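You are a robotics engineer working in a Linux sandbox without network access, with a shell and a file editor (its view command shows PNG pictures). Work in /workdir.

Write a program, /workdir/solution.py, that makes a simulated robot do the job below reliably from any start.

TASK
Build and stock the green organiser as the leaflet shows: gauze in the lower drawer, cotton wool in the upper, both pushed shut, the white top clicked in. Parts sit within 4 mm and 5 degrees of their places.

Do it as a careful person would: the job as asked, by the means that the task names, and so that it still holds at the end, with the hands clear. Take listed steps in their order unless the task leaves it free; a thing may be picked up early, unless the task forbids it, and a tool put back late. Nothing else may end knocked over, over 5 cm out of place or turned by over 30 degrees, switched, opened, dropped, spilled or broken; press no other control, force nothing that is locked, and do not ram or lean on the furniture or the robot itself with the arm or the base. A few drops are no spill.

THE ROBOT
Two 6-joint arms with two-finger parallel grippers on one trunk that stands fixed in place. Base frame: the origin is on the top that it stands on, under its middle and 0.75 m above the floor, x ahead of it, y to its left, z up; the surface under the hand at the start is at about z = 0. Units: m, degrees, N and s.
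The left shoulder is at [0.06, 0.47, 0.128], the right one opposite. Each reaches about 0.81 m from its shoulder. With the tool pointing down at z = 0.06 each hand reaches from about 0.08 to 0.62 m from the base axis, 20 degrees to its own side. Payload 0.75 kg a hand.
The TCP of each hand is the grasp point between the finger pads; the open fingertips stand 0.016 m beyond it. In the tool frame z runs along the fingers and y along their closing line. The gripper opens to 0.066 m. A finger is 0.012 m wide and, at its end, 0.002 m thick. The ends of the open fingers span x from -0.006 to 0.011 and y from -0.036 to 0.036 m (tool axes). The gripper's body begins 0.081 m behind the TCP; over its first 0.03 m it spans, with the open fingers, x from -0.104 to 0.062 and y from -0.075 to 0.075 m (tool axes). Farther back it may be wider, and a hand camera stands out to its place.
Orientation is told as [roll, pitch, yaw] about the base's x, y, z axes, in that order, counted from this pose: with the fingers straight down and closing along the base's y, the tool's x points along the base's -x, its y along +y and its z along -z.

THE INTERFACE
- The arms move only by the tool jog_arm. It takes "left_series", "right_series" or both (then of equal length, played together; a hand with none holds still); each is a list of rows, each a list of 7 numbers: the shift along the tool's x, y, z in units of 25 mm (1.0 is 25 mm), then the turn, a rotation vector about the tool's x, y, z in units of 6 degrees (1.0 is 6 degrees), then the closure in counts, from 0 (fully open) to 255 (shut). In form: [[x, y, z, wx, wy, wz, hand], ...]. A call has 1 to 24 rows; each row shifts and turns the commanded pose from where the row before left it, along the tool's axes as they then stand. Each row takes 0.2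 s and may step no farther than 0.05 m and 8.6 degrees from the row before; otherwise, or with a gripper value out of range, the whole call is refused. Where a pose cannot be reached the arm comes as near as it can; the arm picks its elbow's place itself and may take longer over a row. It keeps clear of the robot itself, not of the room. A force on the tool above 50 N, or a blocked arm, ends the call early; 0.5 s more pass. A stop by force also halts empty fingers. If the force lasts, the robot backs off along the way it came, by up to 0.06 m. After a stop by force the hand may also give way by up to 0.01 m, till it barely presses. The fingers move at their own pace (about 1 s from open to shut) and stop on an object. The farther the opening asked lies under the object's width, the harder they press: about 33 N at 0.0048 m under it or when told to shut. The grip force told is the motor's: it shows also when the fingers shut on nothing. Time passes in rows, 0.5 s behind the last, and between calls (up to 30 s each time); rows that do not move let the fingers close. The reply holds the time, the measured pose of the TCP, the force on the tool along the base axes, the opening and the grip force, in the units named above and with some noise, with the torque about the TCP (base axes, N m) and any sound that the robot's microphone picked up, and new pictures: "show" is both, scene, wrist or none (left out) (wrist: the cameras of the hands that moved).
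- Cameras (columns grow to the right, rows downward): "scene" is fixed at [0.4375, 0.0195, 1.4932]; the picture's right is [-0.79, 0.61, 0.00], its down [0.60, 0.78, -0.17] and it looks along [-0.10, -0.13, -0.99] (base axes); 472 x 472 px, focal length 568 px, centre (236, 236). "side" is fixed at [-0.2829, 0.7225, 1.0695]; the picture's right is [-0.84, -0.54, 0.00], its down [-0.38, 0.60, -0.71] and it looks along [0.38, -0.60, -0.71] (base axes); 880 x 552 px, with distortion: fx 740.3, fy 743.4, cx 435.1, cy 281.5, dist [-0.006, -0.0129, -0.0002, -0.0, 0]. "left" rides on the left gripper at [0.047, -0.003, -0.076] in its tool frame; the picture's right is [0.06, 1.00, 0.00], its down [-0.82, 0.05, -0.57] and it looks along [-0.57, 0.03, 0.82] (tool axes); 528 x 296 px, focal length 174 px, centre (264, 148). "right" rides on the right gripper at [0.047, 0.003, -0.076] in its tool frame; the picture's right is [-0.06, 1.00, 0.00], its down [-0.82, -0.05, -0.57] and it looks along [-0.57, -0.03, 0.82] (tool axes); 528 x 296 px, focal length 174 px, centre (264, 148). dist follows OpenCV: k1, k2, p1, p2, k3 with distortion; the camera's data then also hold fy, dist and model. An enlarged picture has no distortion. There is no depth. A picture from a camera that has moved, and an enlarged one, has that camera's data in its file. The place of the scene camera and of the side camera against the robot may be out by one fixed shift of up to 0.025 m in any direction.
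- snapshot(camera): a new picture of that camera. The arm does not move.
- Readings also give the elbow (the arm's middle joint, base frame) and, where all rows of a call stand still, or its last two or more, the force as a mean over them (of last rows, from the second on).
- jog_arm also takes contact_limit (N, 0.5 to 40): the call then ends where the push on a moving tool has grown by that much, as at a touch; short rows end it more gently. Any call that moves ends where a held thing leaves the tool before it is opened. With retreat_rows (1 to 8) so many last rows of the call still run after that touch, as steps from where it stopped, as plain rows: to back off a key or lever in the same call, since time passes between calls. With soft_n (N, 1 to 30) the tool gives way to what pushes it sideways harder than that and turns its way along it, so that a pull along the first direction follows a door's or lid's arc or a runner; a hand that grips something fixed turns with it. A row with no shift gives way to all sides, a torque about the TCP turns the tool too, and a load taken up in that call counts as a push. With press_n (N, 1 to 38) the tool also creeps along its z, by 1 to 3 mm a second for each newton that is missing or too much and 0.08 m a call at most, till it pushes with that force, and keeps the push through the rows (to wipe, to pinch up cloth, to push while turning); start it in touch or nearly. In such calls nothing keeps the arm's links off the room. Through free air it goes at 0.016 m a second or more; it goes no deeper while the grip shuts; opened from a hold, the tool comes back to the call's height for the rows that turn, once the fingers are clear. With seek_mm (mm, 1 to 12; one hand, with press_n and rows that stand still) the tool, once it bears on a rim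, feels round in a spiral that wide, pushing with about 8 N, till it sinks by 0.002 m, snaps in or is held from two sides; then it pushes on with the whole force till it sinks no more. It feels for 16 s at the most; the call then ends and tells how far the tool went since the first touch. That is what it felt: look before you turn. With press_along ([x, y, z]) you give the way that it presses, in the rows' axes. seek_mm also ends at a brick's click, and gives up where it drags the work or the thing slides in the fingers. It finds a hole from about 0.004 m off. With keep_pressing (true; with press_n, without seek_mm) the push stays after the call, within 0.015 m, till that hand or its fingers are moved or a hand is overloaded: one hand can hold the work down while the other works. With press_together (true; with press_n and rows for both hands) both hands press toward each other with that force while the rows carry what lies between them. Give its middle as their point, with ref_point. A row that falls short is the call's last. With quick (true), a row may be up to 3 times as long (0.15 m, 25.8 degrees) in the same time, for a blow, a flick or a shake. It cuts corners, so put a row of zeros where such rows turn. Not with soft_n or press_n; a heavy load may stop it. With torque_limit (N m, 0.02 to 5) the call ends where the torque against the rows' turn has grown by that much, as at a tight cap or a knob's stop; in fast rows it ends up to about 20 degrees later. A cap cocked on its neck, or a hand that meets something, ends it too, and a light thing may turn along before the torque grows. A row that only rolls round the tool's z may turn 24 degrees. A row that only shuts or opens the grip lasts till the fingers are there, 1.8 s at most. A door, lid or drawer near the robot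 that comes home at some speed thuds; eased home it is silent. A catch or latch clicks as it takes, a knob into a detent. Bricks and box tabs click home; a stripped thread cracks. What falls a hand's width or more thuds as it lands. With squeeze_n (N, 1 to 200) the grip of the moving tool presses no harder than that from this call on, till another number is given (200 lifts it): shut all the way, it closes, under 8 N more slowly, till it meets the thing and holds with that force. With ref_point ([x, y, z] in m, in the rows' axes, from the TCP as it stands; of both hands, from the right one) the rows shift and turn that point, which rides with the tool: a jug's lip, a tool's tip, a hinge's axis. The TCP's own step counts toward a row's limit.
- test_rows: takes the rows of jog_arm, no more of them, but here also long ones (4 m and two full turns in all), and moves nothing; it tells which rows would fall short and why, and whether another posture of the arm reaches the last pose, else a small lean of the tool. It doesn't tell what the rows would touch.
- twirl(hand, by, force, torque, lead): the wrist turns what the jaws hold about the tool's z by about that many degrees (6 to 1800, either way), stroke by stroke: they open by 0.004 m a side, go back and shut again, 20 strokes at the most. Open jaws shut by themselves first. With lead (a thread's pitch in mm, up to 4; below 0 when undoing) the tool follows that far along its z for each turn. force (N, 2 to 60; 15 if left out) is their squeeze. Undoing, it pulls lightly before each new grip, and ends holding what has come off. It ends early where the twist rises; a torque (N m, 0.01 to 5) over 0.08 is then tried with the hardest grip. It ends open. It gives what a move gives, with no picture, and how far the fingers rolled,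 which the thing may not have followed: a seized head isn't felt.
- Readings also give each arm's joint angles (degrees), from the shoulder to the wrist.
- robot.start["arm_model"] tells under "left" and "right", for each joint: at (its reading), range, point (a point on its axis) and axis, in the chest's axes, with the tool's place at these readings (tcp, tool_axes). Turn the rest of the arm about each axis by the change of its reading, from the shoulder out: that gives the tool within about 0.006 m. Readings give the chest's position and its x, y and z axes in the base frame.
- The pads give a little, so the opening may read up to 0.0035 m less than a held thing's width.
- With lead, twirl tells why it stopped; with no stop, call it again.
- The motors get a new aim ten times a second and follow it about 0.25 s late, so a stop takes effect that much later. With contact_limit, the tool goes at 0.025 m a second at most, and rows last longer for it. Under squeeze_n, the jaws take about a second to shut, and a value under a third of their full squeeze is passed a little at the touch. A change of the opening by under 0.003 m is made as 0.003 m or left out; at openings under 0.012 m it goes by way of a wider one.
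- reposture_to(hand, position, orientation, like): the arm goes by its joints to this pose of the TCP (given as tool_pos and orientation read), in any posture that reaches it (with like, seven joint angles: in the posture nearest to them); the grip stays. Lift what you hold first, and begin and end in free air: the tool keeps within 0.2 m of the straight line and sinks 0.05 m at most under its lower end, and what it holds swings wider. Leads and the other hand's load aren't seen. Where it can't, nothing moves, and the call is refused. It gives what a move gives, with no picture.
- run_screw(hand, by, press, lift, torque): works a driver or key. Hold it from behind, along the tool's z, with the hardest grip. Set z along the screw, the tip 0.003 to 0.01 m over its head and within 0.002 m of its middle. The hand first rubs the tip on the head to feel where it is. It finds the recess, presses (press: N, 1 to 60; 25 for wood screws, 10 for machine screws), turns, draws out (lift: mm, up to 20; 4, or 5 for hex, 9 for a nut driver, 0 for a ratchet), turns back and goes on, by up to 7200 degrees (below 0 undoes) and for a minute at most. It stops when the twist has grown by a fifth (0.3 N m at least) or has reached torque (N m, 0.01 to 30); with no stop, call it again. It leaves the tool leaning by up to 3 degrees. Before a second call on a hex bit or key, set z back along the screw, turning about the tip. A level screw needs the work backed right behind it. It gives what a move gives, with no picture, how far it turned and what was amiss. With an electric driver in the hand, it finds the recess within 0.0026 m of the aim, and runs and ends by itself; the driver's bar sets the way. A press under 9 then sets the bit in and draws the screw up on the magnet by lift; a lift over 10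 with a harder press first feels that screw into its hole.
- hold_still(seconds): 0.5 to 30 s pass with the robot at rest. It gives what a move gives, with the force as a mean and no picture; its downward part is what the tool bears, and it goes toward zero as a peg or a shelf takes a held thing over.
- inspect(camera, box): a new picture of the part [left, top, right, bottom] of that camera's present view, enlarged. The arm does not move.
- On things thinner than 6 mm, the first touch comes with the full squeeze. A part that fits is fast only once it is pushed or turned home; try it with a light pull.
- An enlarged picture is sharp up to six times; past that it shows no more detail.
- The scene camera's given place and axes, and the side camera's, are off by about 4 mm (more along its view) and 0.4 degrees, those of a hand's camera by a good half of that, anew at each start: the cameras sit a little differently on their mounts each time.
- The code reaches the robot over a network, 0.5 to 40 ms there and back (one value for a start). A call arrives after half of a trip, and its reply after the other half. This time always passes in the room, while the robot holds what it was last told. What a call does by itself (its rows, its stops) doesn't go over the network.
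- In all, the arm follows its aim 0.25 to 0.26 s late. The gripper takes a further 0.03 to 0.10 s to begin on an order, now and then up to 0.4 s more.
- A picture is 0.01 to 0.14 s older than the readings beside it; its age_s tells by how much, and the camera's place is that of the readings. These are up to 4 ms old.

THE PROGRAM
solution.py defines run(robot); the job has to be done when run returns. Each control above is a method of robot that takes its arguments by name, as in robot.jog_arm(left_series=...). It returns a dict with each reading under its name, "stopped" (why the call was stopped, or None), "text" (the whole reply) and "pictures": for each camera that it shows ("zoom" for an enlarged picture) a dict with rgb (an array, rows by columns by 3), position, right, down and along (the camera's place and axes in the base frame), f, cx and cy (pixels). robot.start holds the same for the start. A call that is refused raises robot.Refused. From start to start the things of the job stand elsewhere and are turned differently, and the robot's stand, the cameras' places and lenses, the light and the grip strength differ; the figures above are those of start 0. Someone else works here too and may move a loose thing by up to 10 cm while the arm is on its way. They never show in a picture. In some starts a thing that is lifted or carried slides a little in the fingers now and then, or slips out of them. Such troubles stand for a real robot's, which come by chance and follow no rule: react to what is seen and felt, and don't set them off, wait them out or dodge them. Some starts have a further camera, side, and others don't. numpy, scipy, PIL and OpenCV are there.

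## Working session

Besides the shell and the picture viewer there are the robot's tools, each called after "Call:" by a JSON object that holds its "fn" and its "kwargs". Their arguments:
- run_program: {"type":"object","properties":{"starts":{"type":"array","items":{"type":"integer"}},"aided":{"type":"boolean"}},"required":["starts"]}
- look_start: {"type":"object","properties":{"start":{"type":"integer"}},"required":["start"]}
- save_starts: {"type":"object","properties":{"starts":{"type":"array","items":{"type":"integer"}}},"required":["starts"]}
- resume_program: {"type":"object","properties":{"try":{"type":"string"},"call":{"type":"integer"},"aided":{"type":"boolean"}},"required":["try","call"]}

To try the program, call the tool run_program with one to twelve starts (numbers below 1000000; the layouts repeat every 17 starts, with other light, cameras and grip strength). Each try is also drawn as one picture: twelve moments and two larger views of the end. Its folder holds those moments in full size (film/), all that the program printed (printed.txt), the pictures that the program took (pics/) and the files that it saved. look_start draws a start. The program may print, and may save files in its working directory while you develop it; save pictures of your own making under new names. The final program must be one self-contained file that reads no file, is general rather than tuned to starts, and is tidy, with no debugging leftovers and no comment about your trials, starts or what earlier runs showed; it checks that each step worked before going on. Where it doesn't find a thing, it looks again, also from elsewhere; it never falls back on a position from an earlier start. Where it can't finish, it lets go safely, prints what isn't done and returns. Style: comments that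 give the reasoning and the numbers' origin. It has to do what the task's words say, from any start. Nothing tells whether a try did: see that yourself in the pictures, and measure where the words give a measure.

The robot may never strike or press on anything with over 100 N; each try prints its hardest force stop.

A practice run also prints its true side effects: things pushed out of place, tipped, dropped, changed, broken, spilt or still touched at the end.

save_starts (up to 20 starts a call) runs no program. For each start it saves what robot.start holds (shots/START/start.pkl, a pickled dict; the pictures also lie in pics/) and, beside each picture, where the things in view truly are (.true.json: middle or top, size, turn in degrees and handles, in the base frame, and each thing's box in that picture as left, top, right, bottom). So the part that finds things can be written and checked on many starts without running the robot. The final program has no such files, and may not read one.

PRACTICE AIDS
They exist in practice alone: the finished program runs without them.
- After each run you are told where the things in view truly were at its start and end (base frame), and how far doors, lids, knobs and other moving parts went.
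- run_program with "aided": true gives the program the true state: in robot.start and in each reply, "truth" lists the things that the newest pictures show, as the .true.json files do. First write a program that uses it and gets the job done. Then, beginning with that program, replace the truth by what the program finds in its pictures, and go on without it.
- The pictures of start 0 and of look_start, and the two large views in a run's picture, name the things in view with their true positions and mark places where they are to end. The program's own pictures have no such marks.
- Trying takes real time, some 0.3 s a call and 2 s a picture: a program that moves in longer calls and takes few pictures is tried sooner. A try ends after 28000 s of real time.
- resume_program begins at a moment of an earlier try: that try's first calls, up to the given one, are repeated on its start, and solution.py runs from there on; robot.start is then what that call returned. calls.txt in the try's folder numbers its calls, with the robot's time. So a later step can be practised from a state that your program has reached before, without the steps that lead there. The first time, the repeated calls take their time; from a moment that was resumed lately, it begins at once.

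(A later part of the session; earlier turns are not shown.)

View /workdir/v/sc_a.png

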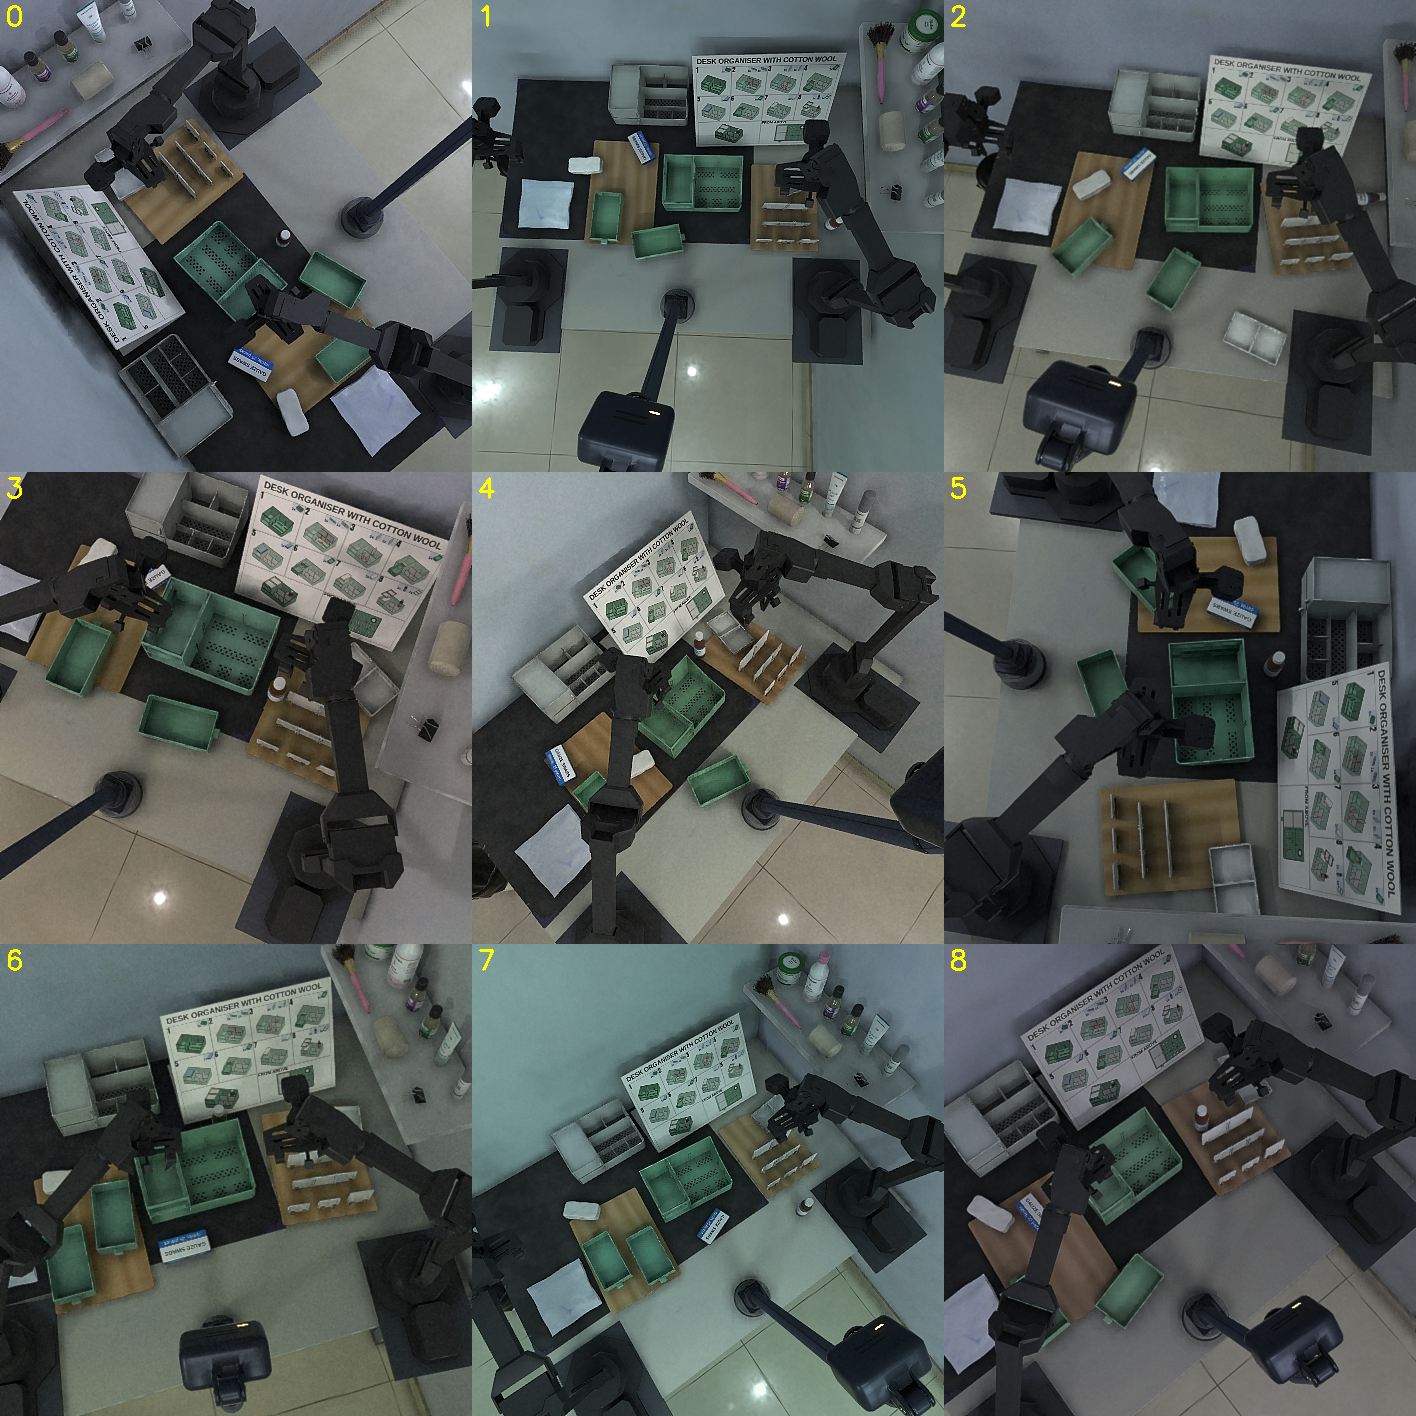

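View /workdir/v/sc_b.png

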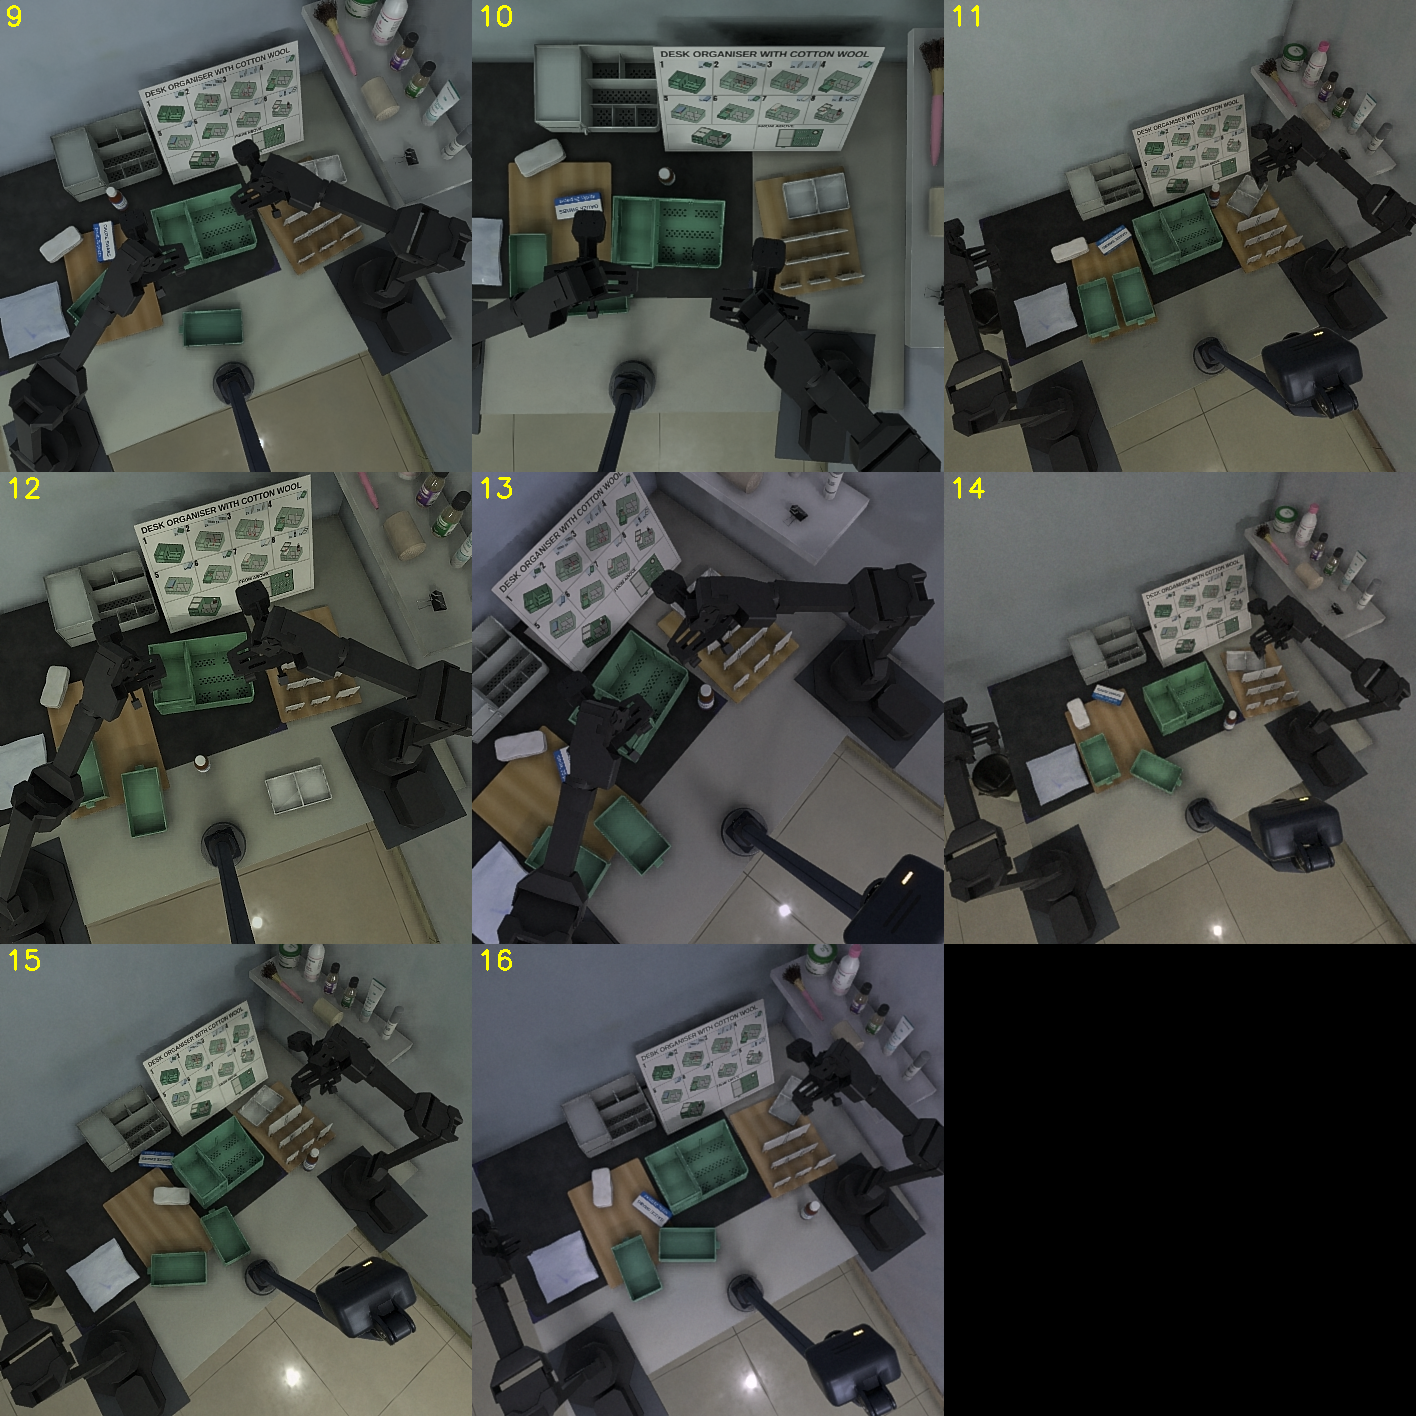

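```bash
cd /workdir && grep -vE "binder|shell|organiser top|spirit" all_truth.txt | cut -c1-110 | head -130
```

```text
== 0 L [0.3497, 0.0467, 0.2369] R [0.3857, -0.3729, 0.2793] scene [0.4375 0.0195 1.4932] [-0.1003 -0.131  -0.9
    drawer board [0.316, 0.181, 0.004] [0.237, 0.323, 0.009] -90.0 0 [0.0, 0.009]
    folded cotton wool [0.453, 0.277, 0.021] [0.049, 0.108, 0.025] 165.0 0 [0.009, 0.033]
    gauze pack [0.463, 0.121, 0.019] [0.05, 0.108, 0.02] -155.0 0 [0.009, 0.029]
    green drawer [0.167, 0.086, 0.029] [0.085, 0.164, 0.04] -158.0 0 [0.009, 0.049]
    green drawer [0.243, 0.243, 0.029] [0.085, 0.164, 0.04] -90.0 0 [0.009, 0.049]
    low long divider [0.268, -0.384, 0.03] [0.148, 0.01, 0.044] -86.0 0 [0.008, 0.053]
    low short divider [0.208, -0.317, 0.029] [0.049, 0.003, 0.041] -86.0 0 [0.008, 0.049]
    low short divider [0.213, -0.386, 0.029] [0.049, 0.003, 0.041] -86.0 0 [0.008, 0.049]
    makeup brush [0.538, -0.525, 0.407] [0.185, 0.034, 0.034] 1.0 0 [0.39, 0.423]
    tall long divider [0.323, -0.381, 0.042] [0.148, 0.01, 0.067] -86.0 1 [0.008, 0.075]
    tall short divider [0.217, -0.455, 0.039] [0.053, 0.003, 0.061] -86.0 0 [0.008, 0.069]
== 1 L [0.3946, 0.4712, 0.2026] R [0.2851, -0.3056, 0.3475] scene [ 0.0561 -0.0888  1.1421] [ 0.1603  0.0069 -
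    folded cotton wool [0.446, 0.326, 0.017] [0.049, 0.108, 0.025] 2.0 7 [-0.002, 0.037]
    gauze pack [0.514, 0.144, 0.017] [0.05, 0.107, 0.02] -59.0 0 [0.007, 0.027]
    green drawer [0.2, 0.066, 0.025] [0.085, 0.164, 0.04] 13.0 5 [-0.003, 0.052]
    green drawer [0.268, 0.237, 0.027] [0.085, 0.164, 0.04] -91.0 0 [0.007, 0.047]
    low long divider [0.271, -0.334, 0.029] [0.147, 0.01, 0.044] -90.0 0 [0.007, 0.051]
    low short divider [0.215, -0.264, 0.027] [0.049, 0.003, 0.041] -90.0 0 [0.007, 0.048]
    low short divider [0.216, -0.333, 0.027] [0.049, 0.003, 0.041] -90.0 0 [0.007, 0.048]
    muscle gel tube [0.338, -0.565, 0.443] [0.043, 0.028, 0.11] -179.0 0 [0.389, 0.498]
    tall long divider [0.326, -0.334, 0.04] [0.147, 0.01, 0.067] -90.0 1 [0.007, 0.074]
    tall short divider [0.216, -0.402, 0.037] [0.053, 0.003, 0.061] -90.0 0 [0.007, 0.068]
    white plastic pouch [0.314, 0.447, 0.005] None None None None
== 2 L [0.3952, 0.4705, 0.203] R [0.3127, -0.2785, 0.337] scene [-0.0772 -0.1155  1.1604] [ 0.3282  0.0586 -0.
    clear tape [0.338, 0.371, 0.007] None None None None
    folded cotton wool [0.43, 0.263, 0.02] [0.049, 0.109, 0.025] 44.0 0 [0.007, 0.032]
    gauze pack [0.522, 0.142, 0.018] [0.05, 0.108, 0.02] 58.0 0 [0.007, 0.028]
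    glue stick [0.314, -0.576, 0.434] [0.024, 0.023, 0.093] -177.0 0 [0.388, 0.481]
    green drawer [0.194, -0.029, 0.018] [0.085, 0.165, 0.04] 69.0 0 [-0.002, 0.038]
    green drawer [0.239, 0.235, 0.027] [0.085, 0.165, 0.04] 58.0 0 [0.007, 0.047]
    low long divider [0.363, -0.388, 0.028] [0.148, 0.01, 0.045] -75.0 0 [0.006, 0.051]
    low short divider [0.291, -0.334, 0.027] [0.049, 0.003, 0.041] -75.0 0 [0.006, 0.047]
    low short divider [0.309, -0.401, 0.027] [0.049, 0.003, 0.041] -75.0 0 [0.006, 0.047]
    tall long divider [0.416, -0.374, 0.04] [0.148, 0.01, 0.067] -75.0 2 [0.006, 0.073]
    tall short divider [0.326, -0.468, 0.037] [0.053, 0.003, 0.061] -75.0 2 [0.006, 0.067]
    white plastic pouch [0.336, 0.438, 0.004] None None None None
== 3 L [0.3451, 0.0692, 0.2393] R [0.3595, -0.2859, 0.2421] scene [ 0.0818 -0.2544  1.1297] [ 0.1903  0.0839 -
    divider board [0.368, -0.351, 0.011] [0.242, 0.319, 0.024] -91.0 0 [-0.001, 0.022]
    drawer board [0.375, 0.241, 0.003] [0.254, 0.33, 0.009] -87.0 0 [-0.001, 0.008]
    folded cotton wool [0.498, 0.308, 0.022] [0.055, 0.12, 0.027] 82.0 0 [0.008, 0.035]
    gauze pack [0.501, 0.169, 0.02] [0.056, 0.119, 0.023] 59.0 0 [0.008, 0.031]
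    green drawer [0.206, -0.068, 0.021] [0.095, 0.183, 0.044] 9.0 0 [-0.001, 0.043]
    green drawer [0.261, 0.222, 0.03] [0.095, 0.183, 0.044] 91.0 0 [0.008, 0.052]
    low long divider [0.301, -0.35, 0.033] [0.164, 0.011, 0.049] -91.0 0 [0.008, 0.057]
    low short divider [0.24, -0.348, 0.031] [0.054, 0.003, 0.045] -91.0 0 [0.008, 0.053]
    low short divider [0.24, -0.272, 0.031] [0.054, 0.003, 0.045] -91.0 0 [0.008, 0.053]
    tall long divider [0.364, -0.351, 0.045] [0.164, 0.011, 0.074] -90.0 1 [0.008, 0.082]
    tall short divider [0.239, -0.425, 0.042] [0.059, 0.003, 0.068] -91.0 0 [0.008, 0.076]
== 4 L [0.35, 0.042, 0.236] R [0.309, -0.2823, 0.3084] scene [0.0271 0.1889 1.0399] [ 0.262  -0.2853 -0.9219] 
    divider board [0.331, -0.351, 0.009] [0.219, 0.288, 0.021] -86.0 0 [-0.001, 0.02]
    drawer board [0.385, 0.218, 0.003] [0.218, 0.317, 0.009] -93.0 0 [-0.001, 0.008]
    folded cotton wool [0.338, 0.153, 0.02] [0.049, 0.109, 0.025] 163.0 0 [0.008, 0.033]
    gauze pack [0.494, 0.292, 0.018] [0.05, 0.108, 0.02] 74.0 0 [0.008, 0.029]
    green drawer [0.134, 0.017, 0.019] [0.086, 0.165, 0.04] -22.0 0 [-0.001, 0.039]
    green drawer [0.316, 0.279, 0.028] [0.086, 0.165, 0.04] -93.0 0 [0.008, 0.048]
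    low long divider [0.271, -0.355, 0.029] [0.148, 0.01, 0.045] -86.0 0 [0.007, 0.052]
    low short divider [0.21, -0.288, 0.028] [0.049, 0.003, 0.041] -86.0 0 [0.007, 0.048]
    low short divider [0.215, -0.357, 0.028] [0.049, 0.003, 0.041] -86.0 0 [0.007, 0.048]
    tall long divider [0.326, -0.351, 0.041] [0.148, 0.01, 0.067] -86.0 1 [0.007, 0.074]
    tall short divider [0.22, -0.426, 0.038] [0.053, 0.003, 0.061] -86.0 0 [0.007, 0.068]
== 5 L [0.3369, 0.1036, 0.2293] R [0.3207, -0.1482, 0.2732] scene [ 0.4133 -0.2535  1.1379] [-0.0279  0.1848 -
    clear tape [0.308, 0.415, 0.001] None None None None
    divider board [0.394, -0.32, 0.002] [0.222, 0.293, 0.022] -77.0 0 [-0.009, 0.013]
    drawer board [0.39, 0.26, -0.004] [0.237, 0.327, 0.009] -81.0 0 [-0.009, 0.0]
    folded cotton wool [0.473, 0.375, 0.013] [0.05, 0.111, 0.025] -156.0 0 [0.0, 0.025]
    gauze pack [0.456, 0.198, 0.011] [0.051, 0.11, 0.021] 75.0 0 [0.0, 0.021]
    green drawer [0.206, -0.031, 0.012] [0.087, 0.168, 0.041] 30.0 0 [-0.009, 0.032]
    green drawer [0.256, 0.239, 0.021] [0.087, 0.168, 0.041] 49.0 0 [0.0, 0.041]
    low long divider [0.335, -0.334, 0.023] [0.151, 0.01, 0.045] -77.0 0 [0.0, 0.045]
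    low short divider [0.263, -0.277, 0.021] [0.05, 0.003, 0.042] -77.0 0 [0.0, 0.042]
    low short divider [0.279, -0.345, 0.021] [0.05, 0.003, 0.042] -77.0 0 [0.0, 0.042]
    tall long divider [0.389, -0.321, 0.034] [0.151, 0.01, 0.068] -77.0 1 [0.0, 0.068]
    tall short divider [0.295, -0.414, 0.031] [0.054, 0.003, 0.062] -77.0 0 [0.0, 0.062]
== 6 L [0.343, 0.0771, 0.2311] R [0.2741, -0.2239, 0.3137] scene [-0.1982  0.0024  1.3924] [ 0.3888 -0.0724 -0
    drawer board [0.311, 0.263, -0.004] [0.232, 0.349, 0.009] -85.0 0 [-0.009, 0.0]
    folded cotton wool [0.449, 0.307, 0.014] [0.053, 0.118, 0.027] -3.0 0 [0.0, 0.027]
    gauze pack [0.231, 0.047, 0.002] [0.054, 0.117, 0.022] 5.0 0 [-0.009, 0.013]
    glue stick [0.315, -0.528, 0.433] [0.023, 0.023, 0.104] -175.0 0 [0.381, 0.485]
    green drawer [0.226, 0.316, 0.022] [0.093, 0.179, 0.043] -85.0 0 [0.0, 0.044]
    green drawer [0.324, 0.201, 0.022] [0.093, 0.179, 0.043] -90.0 0 [0.0, 0.044]
    low long divider [0.329, -0.318, 0.025] [0.16, 0.011, 0.048] -91.0 0 [0.0, 0.049]
    low short divider [0.269, -0.314, 0.023] [0.053, 0.003, 0.044] -91.0 0 [0.0, 0.045]
    low short divider [0.27, -0.24, 0.023] [0.053, 0.003, 0.044] -91.0 0 [0.0, 0.045]
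    tall long divider [0.389, -0.319, 0.037] [0.16, 0.011, 0.073] -91.0 1 [0.0, 0.073]
    tall short divider [0.268, -0.39, 0.034] [0.058, 0.003, 0.066] -91.0 0 [0.0, 0.067]
== 7 L [0.3965, 0.4699, 0.2746] R [0.2941, -0.2979, 0.2798] scene [0.0378 0.1502 1.1823] [ 0.2822 -0.1896 -0.9
    divider board [0.367, -0.339, 0.007] [0.224, 0.295, 0.022] -91.0 0 [-0.004, 0.018]
    folded cotton wool [0.52, 0.297, 0.016] [0.05, 0.111, 0.025] 140.0 9 [-0.005, 0.037]
    gauze pack [0.245, -0.025, 0.007] [0.051, 0.11, 0.021] 21.0 0 [-0.004, 0.017]
    green drawer [0.268, 0.186, 0.025] [0.088, 0.169, 0.041] -94.0 0 [0.004, 0.045]
    green drawer [0.327, 0.305, 0.025] [0.088, 0.169, 0.041] -92.0 0 [0.004, 0.045]
    low long divider [0.305, -0.338, 0.027] [0.152, 0.01, 0.046] -91.0 0 [0.005, 0.05]
    low short divider [0.248, -0.335, 0.026] [0.05, 0.003, 0.042] -91.0 0 [0.005, 0.046]
    low short divider [0.249, -0.265, 0.026] [0.05, 0.003, 0.042] -91.0 0 [0.005, 0.046]
    tall long divider [0.362, -0.339, 0.039] [0.152, 0.01, 0.069] -91.0 2 [0.004, 0.073]
    tall short divider [0.247, -0.407, 0.036] [0.055, 0.003, 0.063] -91.0 0 [0.005, 0.067]
    white plastic pouch [0.318, 0.459, 0.002] None None None None
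== 8 L [0.3487, 0.0532, 0.2291] R [0.2803, -0.3104, 0.3448] scene [-0.0573  0.1207  1.4265] [ 0.2433 -0.1963 -
    drawer board [0.352, 0.202, -0.004] [0.244, 0.347, 0.009] -95.0 0 [-0.008, 0.001]
    folded cotton wool [0.514, 0.25, 0.013] [0.049, 0.108, 0.024] -69.0 0 [0.001, 0.025]
    gauze pack [0.442, 0.167, 0.011] [0.05, 0.107, 0.02] 92.0 0 [0.001, 0.021]
    glue stick [0.258, -0.583, 0.433] [0.023, 0.023, 0.102] 180.0 0 [0.382, 0.484]
    green drawer [0.153, 0.106, 0.018] [0.085, 0.164, 0.04] -166.0 10 [-0.008, 0.045]
    green drawer [0.263, 0.293, 0.02] [0.085, 0.164, 0.04] 91.0 0 [0.001, 0.04]
    low long divider [0.268, -0.331, 0.024] [0.147, 0.01, 0.044] -98.0 1 [0.002, 0.046]
    low short divider [0.214, -0.321, 0.022] [0.048, 0.003, 0.041] -98.0 1 [0.002, 0.043]
    low short divider [0.223, -0.253, 0.022] [0.048, 0.003, 0.041] -98.0 1 [0.002, 0.043]
    tall long divider [0.324, -0.339, 0.034] [0.147, 0.01, 0.066] -98.0 2 [0.001, 0.068]
    tall short divider [0.204, -0.389, 0.033] [0.053, 0.003, 0.061] -98.0 2 [0.002, 0.063]
== 9 L [0.2863, 0.035, 0.2614] R [0.3391, -0.2446, 0.2396] scene [ 0.0797 -0.0445  1.1249] [ 0.2367 -0.1145 -0
    divider board [0.331, -0.39, 0.011] [0.225, 0.297, 0.022] -87.0 0 [0.0, 0.022]
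    drawer board [0.391, 0.19, 0.004] [0.224, 0.315, 0.009] -99.0 0 [0.0, 0.009]
    folded cotton wool [0.547, 0.272, 0.021] [0.051, 0.112, 0.025] -167.0 0 [0.009, 0.034]
    gauze pack [0.5, 0.16, 0.019] [0.052, 0.111, 0.021] 76.0 0 [0.009, 0.03]
    green drawer [0.153, -0.007, 0.02] [0.088, 0.17, 0.041] 157.0 0 [0.0, 0.041]
    green drawer [0.346, 0.23, 0.029] [0.088, 0.17, 0.041] -157.0 0 [0.009, 0.05]
    low long divider [0.269, -0.393, 0.031] [0.152, 0.011, 0.046] -87.0 0 [0.008, 0.054]
    low short divider [0.207, -0.324, 0.029] [0.05, 0.003, 0.042] -87.0 0 [0.008, 0.05]
    low short divider [0.211, -0.395, 0.029] [0.05, 0.003, 0.042] -87.0 0 [0.008, 0.05]
    tall long divider [0.325, -0.39, 0.043] [0.152, 0.011, 0.069] -87.0 2 [0.008, 0.077]
    tall short divider [0.215, -0.466, 0.04] [0.055, 0.003, 0.063] -87.0 0 [0.008, 0.071]
== 10 L [0.2864, 0.0303, 0.2611] R [0.2686, -0.2299, 0.3124] scene [ 0.3932 -0.1356  1.0996] [-0.0322 -0.0112 
    clear tape [0.29, 0.35, 0.006] None None None None
    divider board [0.401, -0.392, 0.008] [0.217, 0.286, 0.021] -75.0 0 [-0.003, 0.018]
    drawer board [0.343, 0.199, 0.002] [0.241, 0.345, 0.01] -85.0 0 [-0.003, 0.007]
    folded cotton wool [0.52, 0.256, 0.017] [0.049, 0.108, 0.024] -147.0 12 [-0.004, 0.039]
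    gauze pack [0.416, 0.157, 0.017] [0.05, 0.107, 0.02] 14.0 0 [0.007, 0.027]
    green drawer [0.212, 0.094, 0.026] [0.085, 0.164, 0.04] 9.0 0 [0.007, 0.046]
    green drawer [0.259, 0.255, 0.026] [0.085, 0.164, 0.04] -85.0 0 [0.007, 0.046]
```

```bash
cd /workdir && cat > solution.py <<'EOF'
import numpy as np, cv2
def run(robot):
    def z(cam,box,name):
        r=robot.inspect(camera=cam,box=box)
        p=r['pictures']['zoom']
        print(name,{k:(v if k!='rgb' else v.shape) for k,v in p.items()}, r['text'][:300])
        cv2.imwrite(name+'.png',p['rgb'][:,:,::-1])
    z('scene',[175,35,420,160],'leaf')
    for i,(x,y) in enumerate([(182,50),(232,50),(288,50),(340,50),(185,85),(232,85),(280,85),(328,85),(205,110),(280,110)]):
        z('scene',[x,y,x+62,y+55],f'leaf{i}')
    z('scene',[130,180,260,280],'shell')
    z('scene',[55,35,195,140],'grey')
    z('scene',[280,160,400,300],'div')
EOF
```

```text
(no output)
```

Call:
{"fn": "run_program", "kwargs": {"starts": [10]}}

```text
start 10: the program ran to its end; ended at 1 s after 14 calls; force stops 0; side effects: none; picture: runs/002_start10/film.png
truly, at the start (base frame, m): green organiser shell middle [0.372, -0.062, 0.048], turned -88.0 degrees; tall long divider middle [0.395, -0.394, 0.039], turned -75.0 degrees; low long divider middle [0.343, -0.408, 0.027], turned -75.0 degrees; tall short divider middle [0.307, -0.488, 0.036], turned -75.0 degrees; low short divider middle [0.271, -0.355, 0.026], turned -75.0 degrees; low short divider middle [0.289, -0.421, 0.026], turned -75.0 degrees; surgical spirit bottle middle [0.501, -0.043, 0.053], turned -103.0 degrees; green drawer middle [0.259, 0.255, 0.026], turned -85.0 degrees; green drawer middle [0.212, 0.094, 0.026], turned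 9.0 degrees; gauze pack middle [0.416, 0.157, 0.017], turned 14.0 degrees; folded cotton wool middle [0.52, 0.256, 0.017], turned -147.0 degrees; organiser top middle [0.488, -0.397, 0.014], turned 15.0 degrees; binder clip middle [0.323, -0.513, 0.395], turned -5.0 degrees; drawer board middle [0.343, 0.199, 0.002], turned -85.0 degrees; divider board middle [0.401, -0.392, 0.008], turned -75.0 degrees; clear tape middle [0.29, 0.35, 0.006]
truly, at the end (base frame, m): green organiser shell middle [0.372, -0.062, 0.048], turned -88.0 degrees; tall long divider middle [0.395, -0.394, 0.039], turned -75.0 degrees; low long divider middle [0.343, -0.408, 0.027], turned -75.0 degrees; tall short divider middle [0.307, -0.488, 0.036], turned -75.0 degrees; low short divider middle [0.271, -0.355, 0.026], turned -75.0 degrees; low short divider middle [0.289, -0.421, 0.026], turned -75.0 degrees; surgical spirit bottle middle [0.501, -0.043, 0.053], turned -103.0 degrees; green drawer middle [0.259, 0.255, 0.026], turned -85.0 degrees; green drawer middle [0.212, 0.094, 0.026], turned 9.0 degrees; gauze pack middle [0.416, 0.157, 0.017], turned 14.0 degrees; folded cotton wool middle [0.52, 0.256, 0.017], turned -147.0 degrees; organiser top middle [0.488, -0.397, 0.014], turned 15.0 degrees; binder clip middle [0.323, -0.513, 0.395], turned -5.0 degrees; drawer board middle [0.343, 0.199, 0.002], turned -85.0 degrees; divider board middle [0.401, -0.392, 0.008], turned -75.0 degrees; clear tape middle [0.29, 0.35, 0.006]

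leaf5 {'position': array([ 0.3932, -0.1356,  1.0996]), 'right': array([ 0.0912, -0.9958,  0.0082]), 'down': array([-0.9953, -0.0909,  0.0331]), 'along': array([-0.0322, -0.0112, -0.9994]), 'f': 3479.1, 'cx': 30.5, 'cy': 1176.2, 'age_s': 0.111, 'rgb': (472, 472, 3)} 7.61 times; it has an f, cx and cy of its own
leaf6 {'position': array([ 0.3932, -0.1356,  1.0996]), 'right': array([ 0.0912, -0.9958,  0.0082]), 'down': array([-0.9953, -0.0909,  0.0331]), 'along': array([-0.0322, -0.0112, -0.9994]), 'f': 3479.1, 'cx': -335.0, 'cy': 1176.2, 'age_s': 0.118, 'rgb': (472, 472, 3)} 7.61 times; it has an f, cx and cy of its own
leaf7 {'position': array([ 0.3932, -0.1356,  1.0996]), 'right': array([ 0.0912, -0.9958,  0.0082]), 'down': array([-0.9953, -0.0909,  0.0331]), 'along': array([-0.0322, -0.0112, -0.9994]), 'f': 3479.1, 'cx': -700.4, 'cy': 1176.2, 'age_s': 0.135, 'rgb': (472, 472, 3)} 7.61 times; it has an f, cx and cy of its own
leaf8 {'position': array([ 0.3932, -0.1356,  1.0996]), 'right': array([ 0.0912, -0.9958,  0.0082]), 'down': array([-0.9953, -0.0909,  0.0331]), 'along': array([-0.0322, -0.0112, -0.9994]), 'f': 3479.1, 'cx': 236.0, 'cy': 985.9, 'age_s': 0.118, 'rgb': (472, 472, 3)} 7.61 times; it has an f, cx and cy of its own
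leaf9 {'position': array([ 0.3932, -0.1356,  1.0996]), 'right': array([ 0.0912, -0.9958,  0.0082]), 'down': array([-0.9953, -0.0909,  0.0331]), 'along': array([-0.0322, -0.0112, -0.9994]), 'f': 3479.1, 'cx': -335.0, 'cy': 985.9, 'age_s': 0.135, 'rgb': (472, 472, 3)} 7.61 times; it has an f, cx and cy of its own
shell {'position': array([ 0.3932, -0.1356,  1.0996]), 'right': array([ 0.0912, -0.9958,  0.0082]), 'down': array([-0.9953, -0.0909,  0.0331]), 'along': array([-0.0322, -0.0112, -0.9994]), 'f': 1659.2, 'cx': 384.9, 'cy': 257.8, 'age_s': 0.119, 'rgb': (472, 472, 3)} 3.63 times; it has an f, cx and cy of its own
grey {'position': array([ 0.3932, -0.1356,  1.0996]), 'right': array([ 0.0912, -0.9958,  0.0082]), 'down': array([-0.9953, -0.0909,  0.0331]), 'along': array([-0.0322, -0.0112, -0.9994]), 'f': 1540.7, 'cx': 610.2, 'cy': 736.7, 'age_s': 0.136, 'rgb': (472, 472, 3)} 3.37 times; it has an f, cx and cy of its own
div {'position': array([ 0.3932, -0.1356,  1.0996]), 'right': array([ 0.0912, -0.9958,  0.0082]), 'down': array([-0.9953, -0.0909,  0.0331]), 'along': array([-0.0322, -0.0112, -0.9994]), 'f': 1540.7, 'cx': -114.6, 'cy': 256.2, 'age_s': 0.119, 'rgb': (472, 472, 3)} 3.37 times; it has an f, cx and cy of its own
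```

```bash
cd /workdir && ls runs/002_start10 runs/002_start10/pics; cat runs/002_start10/calls.txt | head -5; cat > mont.py <<'EOF'
import sys,cv2,numpy as np
# usage: mont.py out cols files...
out=sys.argv[1];cols=int(sys.argv[2]);fs=sys.argv[3:]
ims=[cv2.imread(f) for f in fs]
h=max(i.shape[0] for i in ims);w=max(i.shape[1] for i in ims)
rows=-(-len(ims)//cols)
M=np.zeros((rows*h,cols*w,3),np.uint8)
for k,i in enumerate(ims):
    M[k//cols*h:k//cols*h+i.shape[0],k%cols*w:k%cols*w+i.shape[1]]=i
cv2.imwrite(out,M)
EOF
R=runs/002_start10; python3 mont.py v/a.png 2 $R/leaf[0-3].png;python3 mont.py v/b.png 3 $R/leaf[4-9].png; python3 mont.py v/c.png 3 $R/shell.png $R/grey.png $R/div.png
```

```text
runs/002_start10:
calls.txt
div.png
film
film.png
grey.png
leaf.png
leaf0.png
leaf1.png
leaf2.png
leaf3.png
leaf4.png
leaf5.png
leaf6.png
leaf7.png
leaf8.png
leaf9.png
pics
printed.txt
shell.png
solution.py

runs/002_start10/pics:
000_left.json
000_left.png
000_right.json
000_right.png
000_scene.json
000_scene.png
000_side.json
000_side.png
001_zoom.json
001_zoom.png
002_zoom.json
002_zoom.png
003_zoom.json
003_zoom.png
004_zoom.json
004_zoom.png
005_zoom.json
005_zoom.png
006_zoom.json
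006_zoom.png
007_zoom.json
007_zoom.png
008_zoom.json
008_zoom.png
009_zoom.json
009_zoom.png
010_zoom.json
010_zoom.png
011_zoom.json
011_zoom.png
012_zoom.json
012_zoom.png
013_zoom.json
013_zoom.png
014_zoom.json
014_zoom.png
1 0.1 s inspect
2 0.1 s inspect
3 0.2 s inspect
4 0.2 s inspect
5 0.3 s inspect
```

View /workdir/v/a.png

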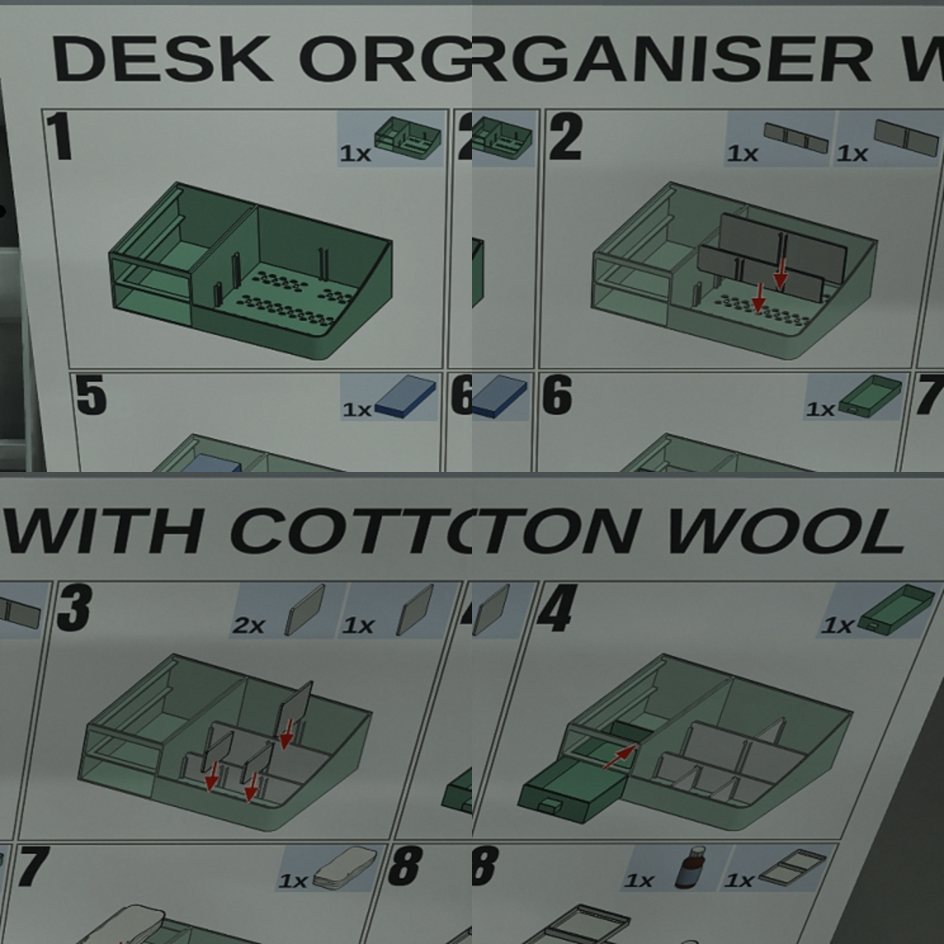

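View /workdir/v/b.png

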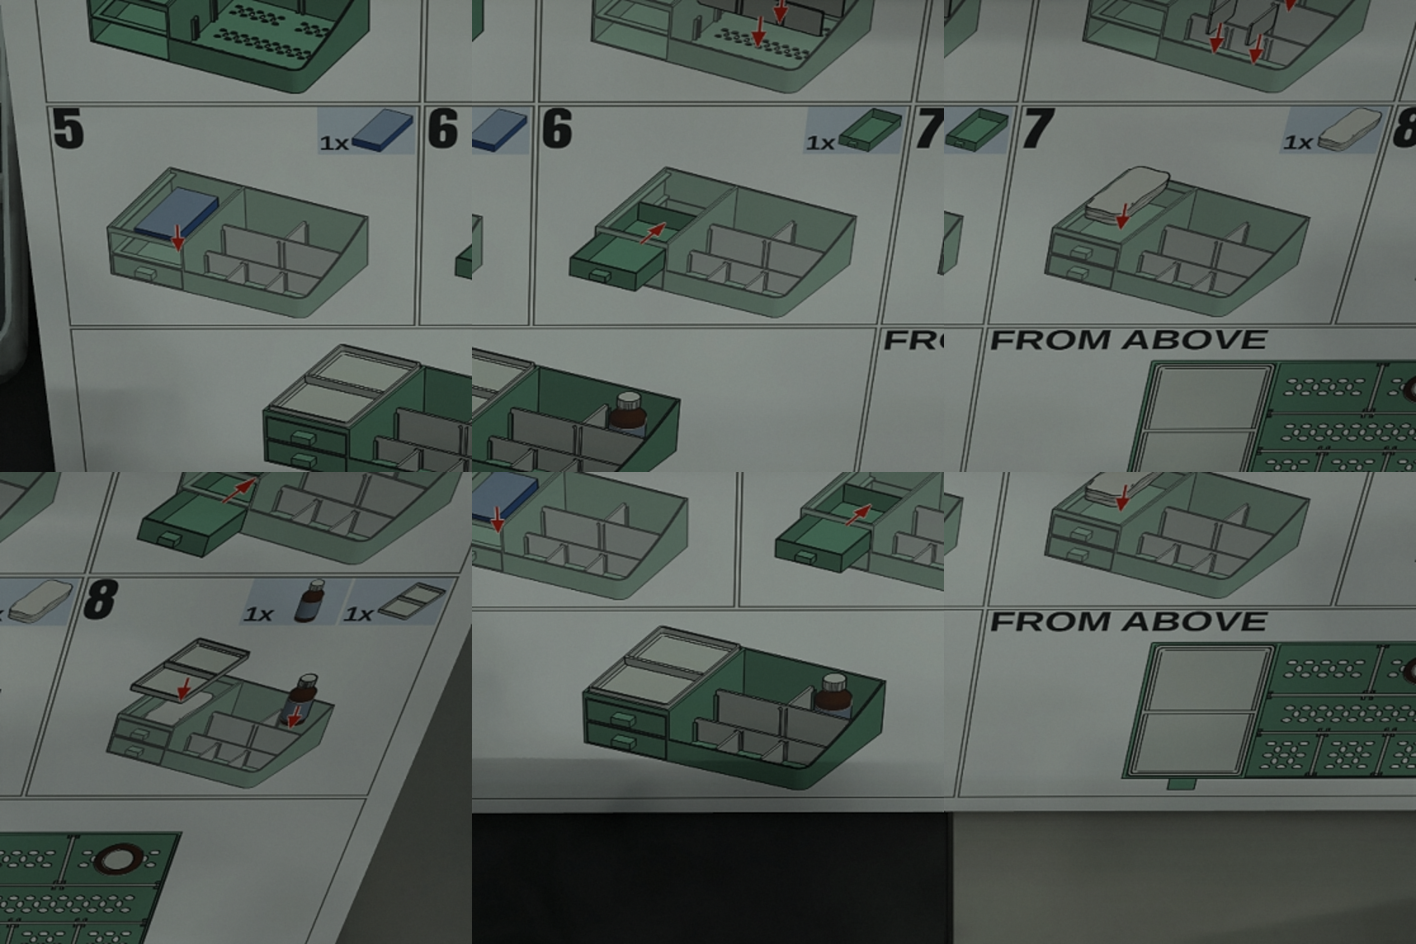

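View /workdir/v/c.png

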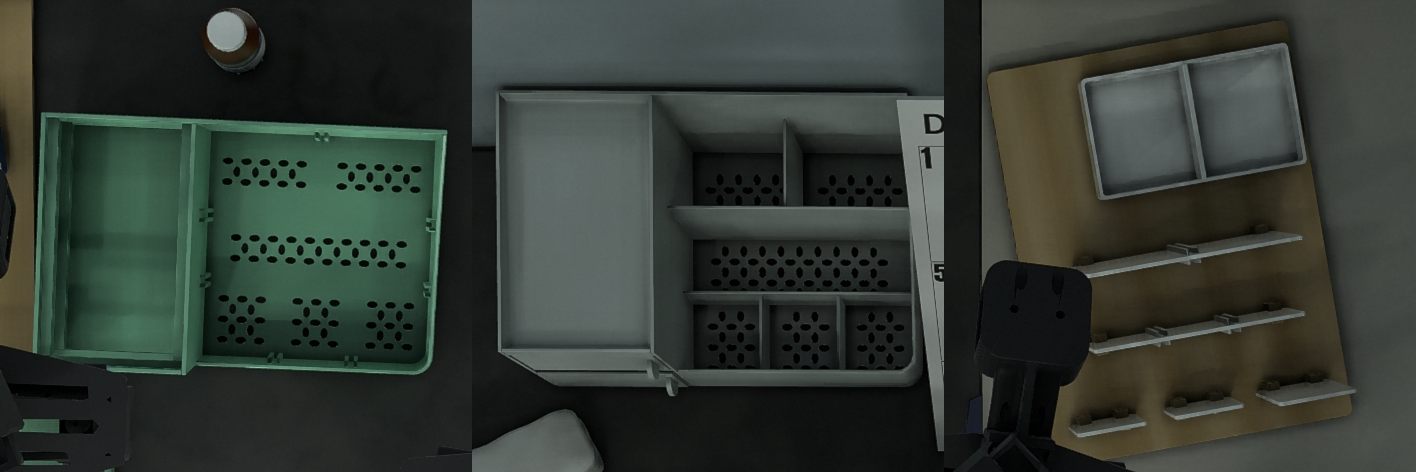

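Call:
{"fn": "look_start", "kwargs": {"start": 2}}

```text
time: 0.0
left_tool_pos: [0.3952, 0.4705, 0.203]
left_orientation: [0.2, 0.8, -0.2]
left_ft_force: [0.1, 0.3, 0.1]
left_ft_torque: [-0.01, 0.04, 0.0]
left_gripper_width: 0.066
left_grip_force: 0.1
left_joint angles: [0.0, -3.9, 0.0, 99.3, -0.2, 85.4, -0.2]
left_elbow: [0.0991, 0.4701, 0.431]
right_tool_pos: [0.3127, -0.2785, 0.337]
right_orientation: [-0.6, 0.6, 0.0]
right_ft_force: [-0.9, -0.3, -0.1]
right_ft_torque: [0.01, 0.06, 0.02]
right_gripper_width: 0.066
right_grip_force: 0.1
right_joint angles: [37.2, -3.9, 0.0, 73.4, -0.1, 111.3, 37.1]
right_elbow: [0.091, -0.4461, 0.4311]
chest position: [0.0001, 0.0001, 0.1281]
chest axes: [[1.0, -0.0003, 0.0], [0.0003, 1.0, 0.0], [0.0, 0.0, 1.0]]
pictures: runs/003_start2/pics/000_scene.png, runs/003_start2/pics/000_right.png, runs/003_start2/pics/000_left.png, runs/003_start2/pics/000_side.png
```

```bash
cd /workdir && cat > solution.py <<'EOF'
import numpy as np, cv2, json
def proj(p,X):
    d=np.asarray(X)-p['position']
    z=d@p['along']
    return np.array([p['cx']+p['f']*(d@p['right'])/z,p['cy']+p['f']*(d@p['down'])/z]),z
def run(robot):
    print(json.dumps(robot.start['truth'])[:3000])
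    print([a for a in dir(robot) if not a.startswith('_')])
    T=robot.start['truth']
    def z(cam,X,size,name):
        p=robot.start['pictures'][cam]
        uv,d=proj(p,X);h=size/2*p['f']/d
        r=robot.inspect(camera=cam,box=[int(uv[0]-h),int(uv[1]-h),int(uv[0]+h),int(uv[1]+h)])
        p=r['pictures']['zoom']
        print(name,p['rgb'].shape,p['f'], r['text'][:300])
        cv2.imwrite(name+'.png',p['rgb'][:,:,::-1])
    things=T['things'] if isinstance(T,dict) and 'things' in T else T
    for i,t in enumerate(things):
        if any(k in t['name'] for k in ['shell','divider','drawer','gauze','cotton','top','bottle']) and 'board' not in t['name']:
            for cam in ['scene','side']:
                try: z(cam,t['centre'],max(0.12,max(t['size'])*1.15),f"{cam}_{i}_{t['name'].replace(' ','_')}")
                except robot.Refused as e: print(e)
EOF
```

```text
(no output)
```

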